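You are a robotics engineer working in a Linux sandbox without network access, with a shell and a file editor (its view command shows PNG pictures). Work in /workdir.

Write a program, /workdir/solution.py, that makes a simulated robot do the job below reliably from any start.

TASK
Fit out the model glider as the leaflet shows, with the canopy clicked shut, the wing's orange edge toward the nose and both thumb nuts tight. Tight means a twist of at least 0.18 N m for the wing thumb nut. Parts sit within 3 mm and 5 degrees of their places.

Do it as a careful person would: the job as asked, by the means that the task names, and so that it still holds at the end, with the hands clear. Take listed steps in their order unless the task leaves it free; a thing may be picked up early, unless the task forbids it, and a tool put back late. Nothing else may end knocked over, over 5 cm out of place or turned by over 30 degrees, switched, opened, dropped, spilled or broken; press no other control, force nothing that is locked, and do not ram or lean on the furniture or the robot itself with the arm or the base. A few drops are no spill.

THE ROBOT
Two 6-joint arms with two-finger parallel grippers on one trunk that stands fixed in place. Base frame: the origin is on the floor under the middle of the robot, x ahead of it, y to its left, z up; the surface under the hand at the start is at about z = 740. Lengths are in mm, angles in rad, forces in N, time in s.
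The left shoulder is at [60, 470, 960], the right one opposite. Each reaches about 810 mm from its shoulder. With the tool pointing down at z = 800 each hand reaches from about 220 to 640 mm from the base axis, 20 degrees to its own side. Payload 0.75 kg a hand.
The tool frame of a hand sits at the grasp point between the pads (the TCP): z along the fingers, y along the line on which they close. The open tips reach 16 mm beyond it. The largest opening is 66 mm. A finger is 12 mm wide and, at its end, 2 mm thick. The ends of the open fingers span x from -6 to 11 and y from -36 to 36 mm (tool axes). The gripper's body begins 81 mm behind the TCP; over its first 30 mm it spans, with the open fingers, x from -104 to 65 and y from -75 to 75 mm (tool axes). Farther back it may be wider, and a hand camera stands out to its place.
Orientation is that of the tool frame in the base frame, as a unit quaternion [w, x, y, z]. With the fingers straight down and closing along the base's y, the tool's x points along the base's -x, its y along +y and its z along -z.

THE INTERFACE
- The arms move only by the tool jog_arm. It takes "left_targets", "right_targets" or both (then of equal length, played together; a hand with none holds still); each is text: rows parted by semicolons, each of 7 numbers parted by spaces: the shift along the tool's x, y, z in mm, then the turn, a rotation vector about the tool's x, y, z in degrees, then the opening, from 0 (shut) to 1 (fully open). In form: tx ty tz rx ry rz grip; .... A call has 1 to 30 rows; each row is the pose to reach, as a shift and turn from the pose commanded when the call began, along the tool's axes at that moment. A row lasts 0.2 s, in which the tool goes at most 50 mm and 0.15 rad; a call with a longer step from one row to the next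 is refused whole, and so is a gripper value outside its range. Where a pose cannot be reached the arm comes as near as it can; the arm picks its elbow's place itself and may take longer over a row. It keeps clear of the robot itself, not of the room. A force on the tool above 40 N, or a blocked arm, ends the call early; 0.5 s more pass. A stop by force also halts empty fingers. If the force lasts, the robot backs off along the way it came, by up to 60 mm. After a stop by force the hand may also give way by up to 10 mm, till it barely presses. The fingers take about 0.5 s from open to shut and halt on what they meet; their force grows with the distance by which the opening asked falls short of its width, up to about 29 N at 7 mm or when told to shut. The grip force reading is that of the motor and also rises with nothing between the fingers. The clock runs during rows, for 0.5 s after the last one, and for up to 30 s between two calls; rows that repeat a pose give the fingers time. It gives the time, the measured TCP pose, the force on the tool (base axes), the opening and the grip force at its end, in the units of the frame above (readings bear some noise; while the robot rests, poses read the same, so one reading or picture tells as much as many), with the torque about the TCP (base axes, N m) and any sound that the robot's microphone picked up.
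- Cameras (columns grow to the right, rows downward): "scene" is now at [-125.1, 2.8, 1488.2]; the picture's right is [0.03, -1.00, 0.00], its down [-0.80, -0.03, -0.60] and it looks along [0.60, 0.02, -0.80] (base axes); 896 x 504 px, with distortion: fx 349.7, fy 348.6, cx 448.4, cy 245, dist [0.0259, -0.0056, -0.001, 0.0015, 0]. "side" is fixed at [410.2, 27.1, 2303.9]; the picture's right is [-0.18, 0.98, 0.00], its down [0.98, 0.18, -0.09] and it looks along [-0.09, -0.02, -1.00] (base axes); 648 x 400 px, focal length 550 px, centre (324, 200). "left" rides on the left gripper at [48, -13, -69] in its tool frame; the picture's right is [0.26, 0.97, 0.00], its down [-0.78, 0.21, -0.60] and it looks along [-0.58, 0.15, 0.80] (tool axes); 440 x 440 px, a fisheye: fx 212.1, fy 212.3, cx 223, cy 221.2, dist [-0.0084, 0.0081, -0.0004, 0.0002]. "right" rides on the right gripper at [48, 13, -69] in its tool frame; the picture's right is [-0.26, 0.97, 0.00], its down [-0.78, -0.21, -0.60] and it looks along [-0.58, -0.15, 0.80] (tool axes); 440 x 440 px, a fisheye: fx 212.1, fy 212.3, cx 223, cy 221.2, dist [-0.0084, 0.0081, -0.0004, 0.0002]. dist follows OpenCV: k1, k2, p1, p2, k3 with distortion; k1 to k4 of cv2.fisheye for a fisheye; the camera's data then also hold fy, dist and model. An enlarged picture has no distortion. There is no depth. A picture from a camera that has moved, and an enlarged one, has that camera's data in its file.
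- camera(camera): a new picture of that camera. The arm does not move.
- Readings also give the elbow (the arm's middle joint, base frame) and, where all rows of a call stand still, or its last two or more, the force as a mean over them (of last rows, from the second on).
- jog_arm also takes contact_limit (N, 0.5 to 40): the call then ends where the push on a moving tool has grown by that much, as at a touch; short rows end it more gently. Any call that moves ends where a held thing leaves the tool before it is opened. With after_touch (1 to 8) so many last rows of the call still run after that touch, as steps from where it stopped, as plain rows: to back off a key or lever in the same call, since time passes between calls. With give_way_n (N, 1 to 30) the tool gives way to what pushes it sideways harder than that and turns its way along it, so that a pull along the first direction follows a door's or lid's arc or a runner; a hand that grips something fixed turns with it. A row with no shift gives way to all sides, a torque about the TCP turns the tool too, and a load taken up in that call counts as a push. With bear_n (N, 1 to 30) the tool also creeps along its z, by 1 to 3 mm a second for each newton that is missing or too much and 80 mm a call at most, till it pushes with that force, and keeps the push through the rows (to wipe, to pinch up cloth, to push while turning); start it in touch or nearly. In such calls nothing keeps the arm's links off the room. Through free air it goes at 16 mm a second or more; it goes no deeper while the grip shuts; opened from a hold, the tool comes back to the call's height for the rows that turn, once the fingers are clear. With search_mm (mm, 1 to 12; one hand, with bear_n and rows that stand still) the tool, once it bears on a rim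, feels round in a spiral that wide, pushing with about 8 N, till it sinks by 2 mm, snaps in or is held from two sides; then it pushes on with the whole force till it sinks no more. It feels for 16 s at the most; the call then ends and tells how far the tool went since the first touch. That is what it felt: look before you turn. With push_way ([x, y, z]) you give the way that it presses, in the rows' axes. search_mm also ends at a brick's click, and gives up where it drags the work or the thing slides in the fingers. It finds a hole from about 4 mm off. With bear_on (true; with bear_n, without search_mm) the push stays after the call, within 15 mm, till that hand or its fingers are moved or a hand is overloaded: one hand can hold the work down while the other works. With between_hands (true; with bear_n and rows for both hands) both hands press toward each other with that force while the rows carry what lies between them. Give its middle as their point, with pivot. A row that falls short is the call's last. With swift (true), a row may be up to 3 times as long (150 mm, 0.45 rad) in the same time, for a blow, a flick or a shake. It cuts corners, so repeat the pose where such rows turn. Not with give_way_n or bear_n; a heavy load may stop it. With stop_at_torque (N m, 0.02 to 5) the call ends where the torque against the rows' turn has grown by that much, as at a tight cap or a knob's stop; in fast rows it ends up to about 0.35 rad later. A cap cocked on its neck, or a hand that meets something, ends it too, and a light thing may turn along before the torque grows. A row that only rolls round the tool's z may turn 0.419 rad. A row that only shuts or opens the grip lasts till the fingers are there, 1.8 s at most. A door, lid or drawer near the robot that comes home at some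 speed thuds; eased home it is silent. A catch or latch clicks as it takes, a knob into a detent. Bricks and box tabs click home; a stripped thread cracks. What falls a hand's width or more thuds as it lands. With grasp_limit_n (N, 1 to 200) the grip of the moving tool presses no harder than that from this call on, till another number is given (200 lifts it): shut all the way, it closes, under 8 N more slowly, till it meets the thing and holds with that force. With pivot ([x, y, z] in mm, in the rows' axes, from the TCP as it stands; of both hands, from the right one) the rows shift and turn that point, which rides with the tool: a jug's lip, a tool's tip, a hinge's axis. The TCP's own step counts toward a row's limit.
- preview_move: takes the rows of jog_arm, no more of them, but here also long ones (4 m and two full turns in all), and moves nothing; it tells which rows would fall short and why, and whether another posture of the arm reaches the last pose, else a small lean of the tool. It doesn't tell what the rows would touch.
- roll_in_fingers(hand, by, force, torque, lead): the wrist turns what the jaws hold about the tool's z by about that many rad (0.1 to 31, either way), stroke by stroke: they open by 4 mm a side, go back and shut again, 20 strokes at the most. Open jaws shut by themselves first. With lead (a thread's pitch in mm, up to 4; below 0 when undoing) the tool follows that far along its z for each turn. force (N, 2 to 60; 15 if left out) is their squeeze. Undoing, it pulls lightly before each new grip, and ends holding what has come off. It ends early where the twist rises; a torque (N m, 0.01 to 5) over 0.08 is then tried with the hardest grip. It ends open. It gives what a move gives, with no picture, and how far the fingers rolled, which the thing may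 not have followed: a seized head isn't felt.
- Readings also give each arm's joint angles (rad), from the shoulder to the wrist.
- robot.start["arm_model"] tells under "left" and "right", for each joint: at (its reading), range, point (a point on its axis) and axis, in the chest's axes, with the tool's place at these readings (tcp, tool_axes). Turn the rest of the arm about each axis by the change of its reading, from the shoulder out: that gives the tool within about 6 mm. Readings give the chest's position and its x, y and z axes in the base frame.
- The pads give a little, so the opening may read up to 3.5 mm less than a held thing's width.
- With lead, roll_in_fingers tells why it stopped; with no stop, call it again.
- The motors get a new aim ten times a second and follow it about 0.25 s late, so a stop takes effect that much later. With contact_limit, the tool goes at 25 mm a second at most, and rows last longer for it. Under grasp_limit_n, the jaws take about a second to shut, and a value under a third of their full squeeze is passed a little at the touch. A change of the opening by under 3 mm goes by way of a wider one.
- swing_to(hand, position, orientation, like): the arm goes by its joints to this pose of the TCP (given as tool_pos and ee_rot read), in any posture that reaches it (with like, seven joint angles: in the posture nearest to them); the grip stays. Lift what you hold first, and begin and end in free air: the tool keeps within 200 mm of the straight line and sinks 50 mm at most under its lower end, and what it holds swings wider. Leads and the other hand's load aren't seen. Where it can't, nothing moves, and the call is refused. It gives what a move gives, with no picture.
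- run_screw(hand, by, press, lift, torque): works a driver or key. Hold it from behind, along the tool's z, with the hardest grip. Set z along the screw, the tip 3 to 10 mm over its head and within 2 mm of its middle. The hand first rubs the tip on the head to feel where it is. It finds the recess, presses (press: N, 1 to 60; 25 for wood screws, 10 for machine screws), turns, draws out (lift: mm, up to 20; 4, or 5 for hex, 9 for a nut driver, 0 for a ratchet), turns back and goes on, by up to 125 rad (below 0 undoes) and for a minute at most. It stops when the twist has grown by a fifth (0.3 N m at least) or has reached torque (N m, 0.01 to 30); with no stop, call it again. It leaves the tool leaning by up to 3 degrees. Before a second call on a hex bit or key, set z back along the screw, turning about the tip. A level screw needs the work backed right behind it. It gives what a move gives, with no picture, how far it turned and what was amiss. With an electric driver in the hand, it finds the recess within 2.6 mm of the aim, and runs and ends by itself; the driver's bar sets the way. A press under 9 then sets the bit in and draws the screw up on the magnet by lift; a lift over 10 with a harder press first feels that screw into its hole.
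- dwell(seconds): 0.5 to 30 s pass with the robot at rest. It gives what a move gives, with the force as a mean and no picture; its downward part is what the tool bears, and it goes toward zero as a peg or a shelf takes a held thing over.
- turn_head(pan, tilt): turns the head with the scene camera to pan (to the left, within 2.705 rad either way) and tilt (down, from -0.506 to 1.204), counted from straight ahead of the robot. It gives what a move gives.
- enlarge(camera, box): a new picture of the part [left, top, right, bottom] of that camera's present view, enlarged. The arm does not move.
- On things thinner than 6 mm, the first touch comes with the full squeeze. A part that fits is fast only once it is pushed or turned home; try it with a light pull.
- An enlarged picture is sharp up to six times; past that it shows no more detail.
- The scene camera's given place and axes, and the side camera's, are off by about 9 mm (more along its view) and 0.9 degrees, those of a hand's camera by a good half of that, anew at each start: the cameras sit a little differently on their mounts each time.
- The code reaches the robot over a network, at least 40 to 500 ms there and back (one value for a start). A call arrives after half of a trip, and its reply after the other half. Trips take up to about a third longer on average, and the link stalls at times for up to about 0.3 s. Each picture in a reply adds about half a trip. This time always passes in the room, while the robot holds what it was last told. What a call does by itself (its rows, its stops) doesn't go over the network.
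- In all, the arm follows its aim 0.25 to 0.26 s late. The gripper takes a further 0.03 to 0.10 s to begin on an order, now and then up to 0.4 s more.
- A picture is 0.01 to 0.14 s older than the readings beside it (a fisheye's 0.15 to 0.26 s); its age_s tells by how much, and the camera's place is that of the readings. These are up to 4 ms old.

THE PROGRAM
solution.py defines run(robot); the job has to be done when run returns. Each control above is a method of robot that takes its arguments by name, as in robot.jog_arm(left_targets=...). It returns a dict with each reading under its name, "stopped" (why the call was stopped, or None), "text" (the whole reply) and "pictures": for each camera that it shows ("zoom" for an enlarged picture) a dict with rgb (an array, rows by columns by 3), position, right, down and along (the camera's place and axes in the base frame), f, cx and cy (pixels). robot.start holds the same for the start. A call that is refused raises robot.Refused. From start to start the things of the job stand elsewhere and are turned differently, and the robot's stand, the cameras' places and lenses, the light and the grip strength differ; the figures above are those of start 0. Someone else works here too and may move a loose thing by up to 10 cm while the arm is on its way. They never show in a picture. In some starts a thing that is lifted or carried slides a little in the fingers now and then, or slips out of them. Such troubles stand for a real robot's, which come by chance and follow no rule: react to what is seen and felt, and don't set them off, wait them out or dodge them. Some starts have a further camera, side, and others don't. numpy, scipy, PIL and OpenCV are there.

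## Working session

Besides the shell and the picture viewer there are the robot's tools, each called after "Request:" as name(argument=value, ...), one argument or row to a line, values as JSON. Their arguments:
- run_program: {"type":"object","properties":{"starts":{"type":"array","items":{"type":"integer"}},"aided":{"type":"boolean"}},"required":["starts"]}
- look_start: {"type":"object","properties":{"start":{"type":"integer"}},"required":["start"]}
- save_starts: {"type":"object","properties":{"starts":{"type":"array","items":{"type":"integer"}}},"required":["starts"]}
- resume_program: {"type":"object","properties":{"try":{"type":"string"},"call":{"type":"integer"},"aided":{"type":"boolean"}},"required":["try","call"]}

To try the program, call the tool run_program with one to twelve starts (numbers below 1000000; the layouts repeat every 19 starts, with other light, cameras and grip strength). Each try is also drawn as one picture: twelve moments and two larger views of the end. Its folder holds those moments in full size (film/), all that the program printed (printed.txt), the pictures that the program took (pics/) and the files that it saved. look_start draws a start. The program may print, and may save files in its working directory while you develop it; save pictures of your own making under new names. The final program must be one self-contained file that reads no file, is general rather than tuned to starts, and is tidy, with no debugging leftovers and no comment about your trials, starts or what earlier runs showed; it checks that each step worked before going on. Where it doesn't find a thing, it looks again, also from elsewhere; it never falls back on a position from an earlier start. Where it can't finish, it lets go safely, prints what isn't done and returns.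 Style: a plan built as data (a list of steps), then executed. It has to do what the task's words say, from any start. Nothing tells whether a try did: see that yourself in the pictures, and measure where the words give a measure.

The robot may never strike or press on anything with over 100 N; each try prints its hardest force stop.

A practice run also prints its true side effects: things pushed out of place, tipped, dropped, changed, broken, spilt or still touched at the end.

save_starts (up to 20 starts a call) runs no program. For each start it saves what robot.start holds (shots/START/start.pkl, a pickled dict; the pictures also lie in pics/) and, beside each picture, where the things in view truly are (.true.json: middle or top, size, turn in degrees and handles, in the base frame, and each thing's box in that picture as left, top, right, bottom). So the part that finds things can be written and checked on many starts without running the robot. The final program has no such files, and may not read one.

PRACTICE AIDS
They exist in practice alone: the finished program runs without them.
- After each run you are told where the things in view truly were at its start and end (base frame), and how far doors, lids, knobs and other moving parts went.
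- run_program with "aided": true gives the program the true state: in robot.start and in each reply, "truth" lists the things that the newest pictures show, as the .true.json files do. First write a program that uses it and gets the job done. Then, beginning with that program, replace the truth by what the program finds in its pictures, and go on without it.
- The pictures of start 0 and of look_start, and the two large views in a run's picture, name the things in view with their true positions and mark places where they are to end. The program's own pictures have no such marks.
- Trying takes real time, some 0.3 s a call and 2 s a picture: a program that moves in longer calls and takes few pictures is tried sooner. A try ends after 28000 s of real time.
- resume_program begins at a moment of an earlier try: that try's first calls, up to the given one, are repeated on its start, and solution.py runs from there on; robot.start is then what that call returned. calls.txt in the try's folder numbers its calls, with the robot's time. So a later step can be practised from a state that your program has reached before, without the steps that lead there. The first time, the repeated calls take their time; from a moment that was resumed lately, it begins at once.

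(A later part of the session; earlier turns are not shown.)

```bash
cd /workdir; ls; ls src dev w; wc -l src/*.py dev/*.py; cat src/a_geometry.py src/b_models.py
```

```text
dev
pics
runs
shots
solution.py
src
start0
w
dev:
ba.py
base.py
build.py
draw.py
e1.py
e2.py
e3.py
e4.py
e5.py
e6.py
e7.py
e8.py
fing.py
geo.py
harness.py
kin0.py
ld.py
lg.sh
lib.py
mock.py
mont.py
par0.py
plot.py
replay.py
t1.py
t2.py
vis0.py

src:
a_geometry.py
b_models.py
c_vision.py
d_arm.py
e_parts.py
f_world.py
h_routes.py
i_finding.py
j_skills.py

w:
a1.py
a2.py
all.png
an1.py
an2.py
an3.py
an4.py
an5.py
an6.py
an7.py
an8.py
b2.py
b3.py
ba.pkl
ba2.pkl
ba3.pkl
c1.py
cams.pkl
ch.py
chain.py
f1.py
f2.py
h1.py
j1.py
j2.py
j3.py
j4.py
j5.py
j6.py
k1.py
m.png
m2.png
room.py
src_old
   212 src/a_geometry.py
   111 src/b_models.py
   284 src/c_vision.py
   300 src/d_arm.py
   175 src/e_parts.py
   142 src/f_world.py
   126 src/h_routes.py
   226 src/i_finding.py
   245 src/j_skills.py
    53 dev/ba.py
    36 dev/base.py
     4 dev/build.py
    11 dev/draw.py
    34 dev/e1.py
    34 dev/e2.py
    28 dev/e3.py
    57 dev/e4.py
    88 dev/e5.py
    21 dev/e6.py
    73 dev/e7.py
    17 dev/e8.py
    56 dev/fing.py
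    39 dev/geo.py
   106 dev/harness.py
    47 dev/kin0.py
     8 dev/ld.py
     8 dev/lib.py
    52 dev/mock.py
    13 dev/mont.py
    56 dev/par0.py
     9 dev/plot.py
    24 dev/replay.py
    17 dev/t1.py
    15 dev/t2.py
    13 dev/vis0.py
  2740 total
"""Fits out the model glider as the leaflet shows.

The kit, its parts and the grippers are described as convex solids. Fitting their edges to the
pictures tells where the parts lie, how they sit in the fingers and where the hands truly are.
Lengths are in mm. The kit frame has its origin in the middle of the board's top, x away from the
robot, y toward the glider's nose and z up.
"""
import itertools
import re
from collections import namedtuple

import cv2
import numpy as np
from scipy.linalg import block_diag
from scipy.spatial import ConvexHull
from scipy.spatial.transform import Rotation

X, Y, Z = np.eye(3)
DEG = np.pi / 180


# ---------------------------------------------------------------- rigid motions

def skew(v):
    return np.array([[0, -v[2], v[1]], [v[2], 0, -v[0]], [-v[1], v[0], 0.0]])


def rotation(vector):
    return cv2.Rodrigues(np.asarray(vector, float))[0]


def rotvec(R):
    return Rotation.from_matrix(R[:3, :3]).as_rotvec()


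def pose(R=None, p=(0, 0, 0)):
    T = np.eye(4)
    if R is not None:
        T[:3, :3] = R[:3, :3]
    T[:3, 3] = p
    return T


def shift(*p):
    return pose(None, np.ravel(p))


def turn(axis, angle):
    return pose(rotation(np.asarray(axis, float) * angle))


def inverse(T):
    return pose(T[:3, :3].T, -T[:3, :3].T @ T[:3, 3])


def apply(T, points):
    return np.asarray(points, float) @ T[:3, :3].T + T[:3, 3]


def nudge(T, twist):
    """T shifted by twist[:3] and turned about its own origin by twist[3:], in the outer axes."""
    return pose(rotation(twist[3:]) @ T[:3, :3], T[:3, 3] + twist[:3])


def twist_between(A, B):
    """The twist that nudges A onto B."""
    return np.r_[B[:3, 3] - A[:3, 3], rotvec(B[:3, :3] @ A[:3, :3].T)]


def raised(T, by):
    return shift(0, 0, by) @ T


def unit(v):
    return v / np.maximum(np.linalg.norm(v, axis=-1, keepdims=True), 1e-12)


def angle_between(a, b):
    return float(np.arccos(np.clip(unit(a) @ unit(b), -1, 1)))


def swing_onto(a, b):
    """The least rotation that takes direction a to direction b."""
    axis = np.cross(a, b)
    if np.linalg.norm(axis) < 1e-9:
        axis = np.cross(a, np.eye(3)[np.argmin(np.abs(a))])
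    return rotation(unit(axis) * angle_between(a, b))


def wrap(angle, period=2 * np.pi):
    return (angle + period / 2) % period - period / 2


# ---------------------------------------------------------------- solids

def rounded(corners, radius, steps=3):
    """Outline of a convex polygon (anticlockwise) with its corners rounded."""
    corners = np.asarray(corners, float)
    radii = np.broadcast_to(radius, len(corners))
    outline = []
    for before, here, after, r in zip(np.roll(corners, 1, 0), corners, np.roll(corners, -1, 0), radii):
        a, b = unit(here - before), unit(after - here)
        start = np.arctan2(-a[0], a[1])
        bend = wrap(np.arctan2(-b[0], b[1]) - start)
        centre = here + unit(b - a) * r / np.cos(bend / 2)
        angles = start + bend * np.linspace(0, 1, steps + 1 if r else 1)
        outline += list(centre + r * np.c_[np.cos(angles), np.sin(angles)])
    return np.array(outline)


def inset(outline, by):
    a = unit(outline - np.roll(outline, 1, 0))
    b = np.roll(a, -1, 0)
    inward = np.c_[-(a + b)[:, 1], (a + b)[:, 0]] / (1 + (a * b).sum(1, keepdims=True))
    return outline + by * inward


def slab(outline, z0, z1, below=0.0, above=0.0):
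    """Corners of a prism whose lower and upper edges are rounded."""
    def levels(z, r, inward):
        angles = np.array([0, 0.5, 1] if r else [0]) * np.pi / 2
        return [(z + inward * r * (1 - np.sin(t)), r * (1 - np.cos(t))) for t in angles]
    outline = np.asarray(outline, float)
    return np.vstack([np.c_[inset(outline, by), np.full(len(outline), z)]
                      for z, by in levels(z0, below, 1) + levels(z1, above, -1)])


def rectangle(x0, x1, y0, y1):
    return np.array([(x0, y0), (x1, y0), (x1, y1), (x0, y1)], float)


def box(x0, x1, y0, y1, z0, z1, radius=0.0):
    if not radius:
        return slab(rectangle(x0, x1, y0, y1), z0, z1)
    return slab(rounded(rectangle(x0, x1, y0, y1), radius * 1.01, 2), z0, z1, radius, radius)


def lathe(profile, at=(0, 0, 0), axis=Z, sides=20):
    """Corners of a convex body of revolution, from (height, radius) pairs."""
    angles = np.arange(sides) * 2 * np.pi / sides
    points = np.vstack([np.c_[r * np.cos(angles), r * np.sin(angles), np.full(sides, h)] for h, r in profile])
    return points @ swing_onto(Z, axis).T + at


def disc(at, radius):
    return lathe([(-0.3, radius), (0.05, radius)], at, sides=16)


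class Solid:
    """A convex solid of one material."""

    def __init__(self, material, corners):
        self.material = material
        self.corners = np.asarray(corners, float)
        self.hull = ConvexHull(self.corners)
        self.planes = self.hull.equations[np.unique(self.hull.equations.round(4) + 0.0, axis=0, return_index=True)[1]]
        self.middle = (self.corners.min(0) + self.corners.max(0)) / 2
        self.radius = np.linalg.norm(self.corners - self.middle, axis=1).max()

    def edges(self):
        """Yields both ends of each edge and the normals of the faces beside it."""
        normals = self.hull.equations[:, :3]
        for face, (ends, others) in enumerate(zip(self.hull.simplices, self.hull.neighbors)):
            for k, other in enumerate(others):
                if face < other and normals[face] @ normals[other] < 0.99999:
                    yield ends[k - 1], ends[k - 2], normals[face], normals[other]


class Shape:
    """A rigid set of solids, with its edges cut into short pieces. In truth they are rounded by the fillet."""

    def __init__(self, *solids, fillet=0.0):
        self.fillet = fillet
        self.solids = [Solid(material, corners) for material, corners in solids]
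        self.corners = np.vstack([s.corners for s in self.solids])
        self.middles = np.array([s.middle for s in self.solids])
        self.radii = np.array([s.radius for s in self.solids])
        pieces, normals, first = [], [], 0
        for number, solid in enumerate(self.solids):
            for i, j, one, other in solid.edges():
                count = int(np.linalg.norm(solid.corners[i] - solid.corners[j]) / 15) + 1
                for k in range(count):
                    pieces.append((number, first + i, first + j, k / count, (k + 1) / count))
                    normals.append((one, other))
            first += len(solid.corners)
        pieces = np.array(pieces)
        self.edge_solid = pieces[:, 0].astype(int)
        self.edge_ends = pieces[:, 1:3].astype(int)
        self.edge_span = pieces[:, 3:]
        self.edge_normals = np.array(normals)
        self.edge_sharp = (self.edge_normals[:, 0] * self.edge_normals[:, 1]).sum(1) < np.cos(55 * DEG)

    def along_edges(self, pieces, fraction):
        a, b = self.corners[self.edge_ends[pieces].T]
        low, high = self.edge_span[pieces].T
        return a + (b - a) * (low + (high - low) * fraction)[:, None]

    def depth_inside(self, points, margin):
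        """How deep the deepest of the points lies in the shape grown by margin."""
        deepest = 0.0
        near = np.linalg.norm(points[:, None] - self.middles, axis=2) < self.radii + margin
        for k in np.flatnonzero(near.any(0)):
            planes = self.solids[k].planes
            deepest = max(deepest, margin - (points[near[:, k]] @ planes[:, :3].T + planes[:, 3]).max(1).min())
        return deepest


class Body:
    """A shape at a pose. Bodies that are only masks hide others and are not fitted themselves."""

    def __init__(self, shape, T, mask=False):
        self.shape, self.T, self.mask = shape, T, mask
# ---------------------------------------------------------------- the kit and the hands

COLOURS = dict(wood=(200, 160, 100), table=(150, 143, 136), white=(220, 215, 205), grey=(70, 70, 70),
               black=(35, 33, 32), hole=(25, 22, 20), finger=(22, 20, 18), orange=(205, 90, 30),
               red=(170, 35, 30), blue=(55, 85, 160), green=(50, 120, 65), gold=(200, 165, 75))
FISHEYE_FIELD = 1.06
TABLE_HEIGHT = 740
BOARD_HALF = np.array([135, 430])
BOARD_THICKNESS = 12

TABLE = Shape(("table", box(-400, 400, -700, 700, -40, -BOARD_THICKNESS - 0.01)))
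BOARD = Shape(
    ("wood", box(-135, 135, -429.5, 429.5, -BOARD_THICKNESS, 0, 1.5)),
    *[("black", box(-128, -72, y - 5, y + 5, 0, 10, 1)) for y in (-110, 110)],
    *[("black", box(x - 5, x + 5, -295, -245, 0, 10, 1)) for x in (0, 80)],
    ("grey", box(-110, -70, -410, -310, 0, 10)),
    *[("hole", disc((-90, y, 10), 5.1)) for y in (-390, -330)],
    ("black", box(75, 105, 310, 322, 0, 50, 1.5)),
    ("steel", lathe([(322, 5.5), (344, 5.5)], (90, 0, 34), Y, 12)))

DECK = 75
AXIS = 57.7


def below_deck(corners):
    return np.minimum(corners, (np.inf, np.inf, DECK - 0.3))


FUSELAGE = Shape(
    ("grey", box(-45, 45, -70, 110, 0, 14, 1.5)),
    ("black", box(-6, 6, -5, 50, 14, 40, 1)),
    ("white", below_deck(lathe([(-30, 23.8), (153.5, 23.8), (172, 16.1)], (0, 0, AXIS), Y, 32))),
    ("white", below_deck(np.vstack([lathe([(-30, 23)], (0, 0, AXIS), Y), lathe([(-84, 10)], (0, 0, 63), Y)]))),
    ("white", np.vstack([lathe([(-84, 10)], (0, 0, 63), Y), lathe([(-180, 8)], (0, 0, 64), Y)])),
    ("steel", lathe([(172, 6), (195, 6), (196, 5)], (0, 0, AXIS), Y)),
    ("white", box(-21.5, 21.5, 30, 152, DECK - 8, DECK - 0.2)),
    *[("white", box(x, x + 3, 41, 148, DECK - 0.2, 82.8)) for x in (-16.5, 13.5)],
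    *[("white", box(-13.5, 13.5, y, y + 3, DECK - 0.2, 82.8)) for y in (41, 73, 117, 145)],
    ("white", box(-46, 46, -34, 24, 69, DECK, 1.5)),
    *[("steel", lathe([(DECK, 3), (98, 3), (99, 2)], (x, -5, 0), sides=12)) for x in (-30, 30)],
    ("white", box(-14, 14, -178, -128, 68, DECK, 1.5)),
    *[("steel", lathe([(DECK, 2.5), (94, 2.5), (95, 1.5)], (0, y, 0), sides=12)) for y in (-165, -141)])

WING = Shape(
    ("white", slab(rounded([(-60, -28.2), (60, -28.2), (180, -12.3), (180, 28), (-180, 28), (-180, -12.3)],
                           [0, 0, 11.6, 18.8, 18.8, 11.6]), 0, 9, 2.9, 2.9)),
    ("orange", box(-157.5, 157.5, 19, 28.3, -0.3, 9.3, 2)),
    *[("orange", box(x, x + 24, -15, 21, 8, 9.2)) for x in (-132, 108)],
    *[("hole", disc((x, 0, 9), 3.3)) for x in (-30, 30)],
    *[("hole", disc((x, 8, 9), 4.2)) for x in (-152, 152)])
TAILPLANE = Shape(
    ("white", slab(rounded(rectangle(-65, 65, -23, 23), 11.6), 0, 8, 2.4, 2.4)),
    *[("hole", disc((0, y, z), 2.6)) for y in (-12, 12) for z in (0.25, 8)])
FIN = Shape(
    ("orange", box(-6.4, 6.4, -23, 23, 0, 13.5)),
    ("orange", slab(rounded([(-23, 12.5), (23, 12.5), (-6, 75), (-30, 75)], [0, 0, 3.6, 3.6]),
                    -3.2, 3.2, 1.5, 1.5)[:, [2, 0, 1]]))
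NOSE = Shape(
    ("orange", lathe([(0, 16.1), (16.4, 16.1), (26, 15.3), (36, 12.9), (45, 8.6), (51.4, 2.8)], sides=24)),
    ("hole", disc((0, 0, 0.25), 6.3)))
CANOPY = Shape(("black", slab(rounded(rectangle(-20, 20, -57, 57), 8.5), 0, 32, 0, 7)))
NUT = Shape(
    ("red", lathe([(5, 12.9), (15, 12.9)], sides=24)),
    ("red", lathe([(0, 7), (5, 7)], sides=12)),
    *[("hole", disc((0, 0, z), 3.2)) for z in (0.25, 15)])
SENSOR = Shape(
    ("steel", lathe([(0, 4), (8, 4)], sides=12)),
    ("steel", lathe([(8, 9.8), (20, 9.8)], sides=6)),
    ("steel", lathe([(20, 8), (29, 8), (30, 7)], sides=16)),
    ("green", lathe([(22, 8.15), (29, 8.15)], sides=16)),
    ("brass", lathe([(30, 3), (36, 3)], sides=12)))


def block(material, length):
    return Shape((material, box(-13, 13, -length / 2, length / 2, 0, 24)), fillet=1.5)


# A hand's pose is that of the point midway between its fingertips, with the tool's axes.
TIP = shift(3.6, 0, 15)


def frustum(near, far):
    """Corners between two cross-sections of a finger, each as (x0, x1, y0, y1, z) in the tool frame."""
    return np.array([(x, y, s[4]) for s in (near, far) for x in s[:2] for y in s[2:4]]) - TIP[:3, 3]


FINGER = frustum((-1.3, 8.6, 0, 1.6, 16), (-20.4, 18.5, 5.2, 24, -35))
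KNUCKLE = frustum((-20.5, 18.6, 5.1, 24.1, -34), (-30, 32, 6, 29, -48)), frustum((-30, 32, 6, 29, -48), (-27, 27, 7, 29, -81))


def finger_pair(gap, *solids):
    return Shape(*[("finger", (corners + (0, gap / 2, 0)) * (1, side, 1)) for corners in solids for side in (-1, 1)])


def skin(corners, spacing):
    """Points on the surface of a solid with eight corners that are ordered like those of a frustum."""
    c = np.reshape(corners, (2, 2, 2, 3))
    counts = [int(np.linalg.norm(np.diff(c, axis=k), axis=-1).max() / spacing) + 2 for k in range(3)]
    grid = np.stack(np.meshgrid(*[np.linspace(0, 1, n) for n in counts], indexing="ij"), -1).reshape(-1, 3)
    a, b, d = (np.c_[1 - t, t] for t in grid[((grid == 0) | (grid == 1)).any(1)].T)
    return np.einsum("ni,nj,nk,ijkc->nc", a, b, d, c)


FINGER_SKIN = skin(frustum((-1.3, 8.6, 0, 1.6, 16), (-8.8, 12.5, 2, 10.4, -4)), 5)
SHANK_SKIN = np.vstack([skin(frustum((-8.8, 12.5, 2, 10.4, -4), (-20.4, 18.5, 5.2, 24, -35)), 10),
                        skin(KNUCKLE[1], 14)])
BODY_SKIN = np.vstack([skin(frustum((-30, 30, -75, 75, -79), (-38, 38, -75, 75, -115)), 20),
                       skin(frustum((44, 67, -24, 24, -66), (44, 69, -24, 24, -92)), 20),
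                       skin(frustum((-108, -68, -23, 23, -96), (-122, -40, -23, 23, -145)), 20),
                       skin(frustum((-45, 35, -35, 35, -130), (-45, 45, -40, 40, -235)), 30)])
BACKDROP = Shape(("table", box(-900, 900, -900, 900, 150, 160)))
```

```bash
cd /workdir; cat src/c_vision.py
```

```text
# ---------------------------------------------------------------- pictures

CHANNELS = np.array([[0.33, 0.34, 0.33], [0.9, -0.9, 0.0], [0.0, 0.9, -0.9]], np.float32)


class View:
    """A picture with its lens and the camera's pose in the kit frame."""

    def __init__(self, picture, T=None):
        self.rgb = picture["rgb"]
        self.given = pose(Rotation.from_matrix(np.c_[picture["right"], picture["down"], picture["along"]]).as_matrix(),
                          picture["position"])
        self.T = self.given if T is None else T
        self.focal = np.array([picture["f"], picture.get("fy", picture["f"])], float)
        self.centre = np.array([picture["cx"], picture["cy"]], float) - 0.5
        self.model = picture.get("model")
        self.dist = np.array(picture.get("dist", [0] * 5), float)
        self.size = np.array(self.rgb.shape[1::-1])
        self.signal = cv2.GaussianBlur(self.rgb.astype(np.float32) @ CHANNELS.T, (0, 0), 0.6)
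        self.masks = []

    def pixels(self, points):
        """Pixels of points that are given in the camera's frame."""
        k = self.dist
        if self.model == "fisheye":
            r = np.maximum(np.hypot(points[:, 0], points[:, 1]), 1e-9)
            t = np.arctan2(r, points[:, 2])
            flat = points[:, :2] * (t * np.polyval([k[3], k[2], k[1], k[0], 1], np.minimum(t * t, 2)) / r)[:, None]
        else:
            x, y = np.clip(points[:, :2] / np.maximum(points[:, 2:], 1e-3), -2, 2).T
            r2 = x * x + y * y
            radial = 1 + r2 * (k[0] + r2 * (k[1] + r2 * k[4]))
            flat = np.c_[x * radial + 2 * k[2] * x * y + k[3] * (r2 + 2 * x * x),
                         y * radial + 2 * k[3] * x * y + k[2] * (r2 + 2 * y * y)]
        return flat * self.focal + self.centre

    def project(self, points):
        return self.pixels(apply(inverse(self.T), np.atleast_2d(points)))

    def rays(self, pixels):
        """Unit directions through pixels, in the kit frame."""
        pixels = np.atleast_2d(pixels).astype(float)
        flat = (pixels - self.centre) / self.focal
        for _ in range(4):
            if self.model == "fisheye":
                t = np.maximum(np.linalg.norm(flat, axis=1, keepdims=True), 1e-9)
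                ahead = np.c_[flat * np.sin(t) / t, np.cos(t)]
            else:
                ahead = unit(np.c_[flat, np.ones(len(flat))])
            flat = flat + (pixels - self.pixels(ahead)) / self.focal
        return ahead @ self.T[:3, :3].T

    def at_height(self, pixels, z):
        """Where the rays through pixels meet a level plane."""
        rays = self.rays(pixels)
        return self.T[:3, 3] + rays * ((z - self.T[2, 3]) / np.minimum(rays[:, 2], -1e-3))[:, None]

    def shows(self, pixels, margin=3):
        inside = ((pixels > margin) & (pixels < self.size - 1 - margin)).all(1)
        if self.model == "fisheye":
            inside &= np.linalg.norm((pixels - self.centre) / self.focal, axis=1) < FISHEYE_FIELD
        return inside

    def faces(self, points, margin=3):
        """Which points of the kit frame lie within the picture."""
        return self.shows(self.project(points), margin) & ((np.atleast_2d(points) - self.T[:3, 3]) @ self.T[:3, 2] > 10)

    def read(self, image, pixels):
        pixels = np.asarray(pixels, np.float32)
        grid = pixels if pixels.ndim == 3 else pixels[None]
        values = cv2.remap(image, grid[..., 0], grid[..., 1], cv2.INTER_LINEAR, borderMode=cv2.BORDER_REPLICATE)
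        return values if pixels.ndim == 3 else values[0]


Hits = namedtuple("Hits", "depth body solid colour normal")


def cast(eye, rays, bodies):
    """What each ray from the eye meets first. A body number of -1 stands for nothing."""
    count = len(rays)
    hits = Hits(np.full(count, 1e5), np.full(count, -1), np.full(count, -1), np.full((count, 3), np.nan), np.zeros((count, 3)))
    for number, body in enumerate(bodies):
        origin, ways = apply(inverse(body.T), eye), rays @ body.T[:3, :3]
        toward = body.shape.middles - origin
        ahead = ways @ toward.T
        near = ((toward ** 2).sum(1) - ahead ** 2 < body.shape.radii ** 2) & (ahead > -body.shape.radii)
        for k in np.flatnonzero(near.any(0)):
            solid, which = body.shape.solids[k], np.flatnonzero(near[:, k])
            slope = ways[which] @ solid.planes[:, :3].T + 1e-12
            reach = -(solid.planes[:, :3] @ origin + solid.planes[:, 3]) / slope
            entries = np.where(slope < 0, reach, -np.inf)
            face = entries.argmax(1)
            enter = entries[np.arange(len(which)), face]
            met = (enter > 0) & (enter < np.where(slope > 0, reach, np.inf).min(1)) & (enter < hits.depth[which])
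            which = which[met]
            hits.depth[which], hits.body[which], hits.solid[which] = enter[met], number, k
            hits.colour[which] = COLOURS.get(solid.material, np.nan)
            hits.normal[which] = solid.planes[face[met], :3] @ body.T[:3, :3].T
    return hits


class Edges:
    """Points on the edges of one body that a view should show, and the edges found near them."""

    def __init__(self, view, body, bodies, most=400, spacing=3.0):
        self.view, self.body = view, body
        shape = body.shape
        everything = np.arange(len(shape.edge_solid))
        to_camera = inverse(view.T) @ body.T
        eye = inverse(to_camera)[:3, 3]
        starts, ends = shape.along_edges(everything, 0.0), shape.along_edges(everything, 1.0)
        facing = np.einsum("nij,nj->ni", shape.edge_normals, eye - starts) > 0
        pieces = np.flatnonzero((facing[:, 0] != facing[:, 1]) | (facing.all(1) & shape.edge_sharp))
        a, b = (view.pixels(apply(to_camera, p[pieces])) for p in (starts, ends))
        lengths = np.linalg.norm(b - a, axis=1) * (view.shows(a) | view.shows(b) | view.shows((a + b) / 2))
        total = np.r_[0, np.cumsum(lengths)]
        marks = np.arange(spacing / 2, total[-1], max(spacing, total[-1] / (2 * most)))
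        k = np.searchsorted(total, marks) - 1
        self.pieces, self.fraction = pieces[k], (marks - total[k]) / lengths[k]
        self.points = shape.along_edges(self.pieces, self.fraction)
        tangent = unit(ends - starts)[self.pieces]
        self.uv = view.pixels(apply(to_camera, self.points))
        self.tangent = unit(view.pixels(apply(to_camera, self.points + 0.1 * tangent)) - self.uv)
        self.across = self.tangent[:, ::-1] * (1, -1)
        self.range = np.linalg.norm(self.points - eye, axis=1)
        self.contrast = np.zeros((len(marks), 3))
        self.keep(view.shows(self.uv))
        if len(self.uv):
            self.keep_visible(bodies)
        self.keep(np.linspace(0, len(self.uv) - 1, min(most, len(self.uv))).astype(int))
        # On a rounded edge the outline runs where the line of sight grazes it; a crease is blurred.
        normals, outline = shape.edge_normals[self.pieces], ~facing[self.pieces].all(1)
        middle = normals.sum(1) / (1 + (normals[:, 0] * normals[:, 1]).sum(1, keepdims=True) + 1e-6)
        grazing = np.cross(unit(ends - starts)[self.pieces], self.points - eye)
        outward = np.where(outline[:, None], grazing * (grazing * middle).sum(1, keepdims=True), middle)
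        self.points = self.points + shape.fillet * (unit(outward) - middle)
        self.uv = view.pixels(apply(to_camera, self.points))
        self.noise = np.hypot(0.8, np.where(outline, 0.35, 0.35 + 0.3 * shape.fillet) * view.focal[0] / self.range)

    def keep(self, which):
        for name in ("pieces", "fraction", "points", "uv", "tangent", "across", "range", "contrast"):
            setattr(self, name, getattr(self, name)[which])

    def keep_visible(self, bodies):
        """Keeps the points that nothing hides and that have unlike surfaces on their two sides."""
        view, count = self.view, len(self.uv)
        sides = np.vstack([self.uv + 0.8 * self.across, self.uv - 0.8 * self.across, self.uv])
        hits = cast(view.T[:3, 3], view.rays(sides), bodies)
        depth, body, solid, colour, normal = (h.reshape(3, count, *h.shape[1:]) for h in hits)
        own = (body[:2] == bodies.index(self.body)) & (solid[:2] == self.body.shape.edge_solid[self.pieces])
        masked = np.array([b.mask for b in bodies] + [False])[body].any(0)
        lit = np.nan_to_num(colour[:2]) * (0.8 + 0.2 * normal[:2, :, 2:])
        self.contrast = np.where(np.isnan(colour[:2]).any(0), 0, lit[0] - lit[1]) @ CHANNELS.T
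        unlike = (~(colour[0] == colour[1]).all(1) & ((solid[0] != solid[1]) | (body[0] != body[1]))
                  | ((normal[0] * normal[1]).sum(1) < 0.7) | (np.abs(depth[0] - depth[1]) > 8))
        dark = (colour[:2].max(2) < 60).all(0)
        self.keep(own.any(0) & ~masked & ~dark & unlike & (depth[2] > self.range - 0.7))

    def search(self, reach):
        """Finds up to four steps in the picture across each point, within reach pixels."""
        offsets = np.arange(-reach - 1.0, reach + 1.1, 0.5)
        line = self.uv[:, None] + self.across[:, None] * offsets[:, None]
        profile = sum(self.view.read(self.view.signal, line + s * self.tangent[:, None]) for s in (-1.3, 0, 1.3)) / 3
        slope = profile[:, 2:] - profile[:, :-2]
        size = np.linalg.norm(slope, axis=2)
        expected = np.linalg.norm(self.contrast, axis=1, keepdims=True)
        agreement = np.einsum("nkc,nc->nk", unit(slope), unit(self.contrast))
        merit = np.where(expected > 45, np.clip(0.4 + agreement, 0, 1), 0.8) * size
        left, mid, right = size[:, :-2], size[:, 1:-1], size[:, 2:]
        merit = np.where((mid >= left) & (mid > right), merit[:, 1:-1], 0)
        place = offsets[2:-2] + 0.25 * np.clip((right - left) / np.maximum(2 * mid - left - right, 1e-6), -1, 1)
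        best = np.argsort(-merit, axis=1)[:, :4]
        merit = np.take_along_axis(merit, best, 1)
        strength = merit ** 2 / (merit ** 2 + np.maximum(5, 0.08 * expected) ** 2) * (merit / (merit[:, :1] + 1e-6)) ** 0.25
        return np.take_along_axis(place, best, 1), np.where(merit > 2.5, strength, 0) * np.where(expected > 45, 1, 0.8)

    def slopes(self, unknowns):
        """How the points move across their edges, in pixels, with the twist of each unknown."""
        points = apply(self.body.T, self.points)
        moves = np.stack([((self.view.project(points + 0.05 * axis) - self.uv) * self.across).sum(1) for axis in (X, Y, Z)], 1) / 0.05
        return np.hstack([((self.body in u.things) - (self.view in u.things))
                          * np.c_[moves, np.cross(points - u.things[0].T[:3, 3], moves)] for u in unknowns])

    def matches(self):
        """For each point, how well it lies on an edge of the picture."""
        if not len(self.uv):
            return np.zeros(0)
        found, strength = self.search(3)
        return (strength / (1 + (found / (1.5 * self.noise[:, None])) ** 2) ** 2).max(1)

    def support(self):
        """The share of the expected edges that the picture shows."""
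        weights = np.where(np.linalg.norm(self.contrast, axis=1) > 45, 1, 0.5)
        return float(self.matches() @ weights / max(weights.sum(), 10))


Unknown = namedtuple("Unknown", "things prior information")


def spread(shift_mm, turn_deg, axes=np.eye(3)):
    """The information matrix of a pose that is known to about so many mm and degrees along given axes."""
    both = np.kron(np.eye(2), axes[:3, :3])
    return both @ np.diag(np.r_[np.broadcast_to(shift_mm, 3), np.broadcast_to(turn_deg, 3) * DEG] ** -2.0) @ both.T


def unknown(things, information):
    """Views or bodies that move as one, expected where the first of them is now."""
    return Unknown(things, things[0].T.copy(), information)


class Matching:
    """The task of laying edge points on the edges found near them, linear in the twists of the unknowns.

    Priors have long tails, so that a clear picture can overrule them.
    """
    OVERLAP = 4.0

    def __init__(self, edges, unknowns, reach):
        self.reach = reach
        self.found, self.strength = (np.vstack(a).astype(np.float32) for a in zip(*(e.search(reach) for e in edges)))
        self.slopes = np.vstack([e.slopes(unknowns) for e in edges])
        self.noise = np.concatenate([e.noise for e in edges]).astype(np.float32)
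        self.home = np.concatenate([twist_between(u.things[0].T, u.prior) for u in unknowns])
        self.information = block_diag(*[u.information for u in unknowns])

    def nearest(self, steps, tolerance, some=slice(None)):
        """For each step and point: the distance to the likeliest edge, its closeness, and its worth."""
        apart = self.found[some] - (steps @ self.slopes[some].T).astype(np.float32)[..., None]
        closeness = 1 / (1 + (apart / np.maximum(tolerance, self.noise[some])[:, None]) ** 2)
        worth = self.strength[some] * closeness
        best = worth.argmax(2)[..., None]
        return [np.take_along_axis(a, best, 2)[..., 0] for a in (apart, closeness, worth)]

    def surprise(self, steps):
        away = steps - self.home
        return (away @ self.information * away).reshape(len(steps), -1, 6).sum(2)

    def score(self, steps, tolerance, some=slice(None)):
        worth = self.nearest(steps, tolerance, some)[2].mean(1) * len(self.noise) / (2 * self.OVERLAP)
        return worth - 5 * np.log1p(self.surprise(steps) / 4).sum(1)

    def starts(self, count):
        """The best of many random steps that keep the points within reach."""
        random = np.random.default_rng(0)
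        within = self.slopes.T @ self.slopes / len(self.slopes) / (0.6 * self.reach) ** 2
        steps = np.vstack([random.standard_normal((400, len(within))) @ np.linalg.cholesky(np.linalg.inv(self.information / wide + within)).T
                           for wide in (1, 3, 9)])
        some = slice(None, None, len(self.noise) // 200 + 1)
        return steps[np.argsort(-self.score(steps, self.reach / 5, some))[:count]]

    def solve(self, tries):
        """The best twists of the unknowns, and the information that the edges give about them."""
        steps = np.zeros((1, len(self.home)))
        if tries:
            steps = np.vstack([steps, self.starts(tries)])
        for tolerance in np.geomspace(max(self.reach / 4, 1.5), self.reach / 12, 7).astype(np.float32):
            apart, closeness, worth = self.nearest(steps, tolerance)
            weighted = self.slopes.T * (worth * closeness / np.maximum(tolerance, self.noise) ** 2 / self.OVERLAP)[:, None]
            seen = weighted @ self.slopes
            prior = self.information * np.repeat(np.minimum(1, 10 / (4 + self.surprise(steps))), 6, 1)[..., None]
            steps = steps + np.linalg.solve(seen + prior, weighted @ apart[..., None] + prior @ (self.home - steps)[..., None])[..., 0]
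        best = self.score(steps, tolerance).argmax()
        return steps[best], seen[best]


def fit(sights, unknowns, reaches, tries=16):
    """Moves the unknowns till the bodies' edges lie on those in the pictures.

    A sight is a view, the bodies whose edges count in it, and all bodies that may hide them.
    Returns the information that the pictures gave about the unknowns.
    """
    seen = np.zeros((6 * len(unknowns),) * 2)
    for reach in reaches:
        edges = [Edges(view, body, bodies) for view, counted, bodies in sights for body in counted]
        edges = [e for e in edges if len(e.uv)]
        if not edges:
            break
        step, seen = Matching(edges, unknowns, reach).solve(tries if reach > 4 else 0)
        for u, twist in zip(unknowns, step.reshape(-1, 6)):
            pivot = shift(u.things[0].T[:3, 3])
            motion = nudge(pivot, twist) @ inverse(pivot)
            for thing in u.things:
                thing.T = motion @ thing.T
    return seen
```

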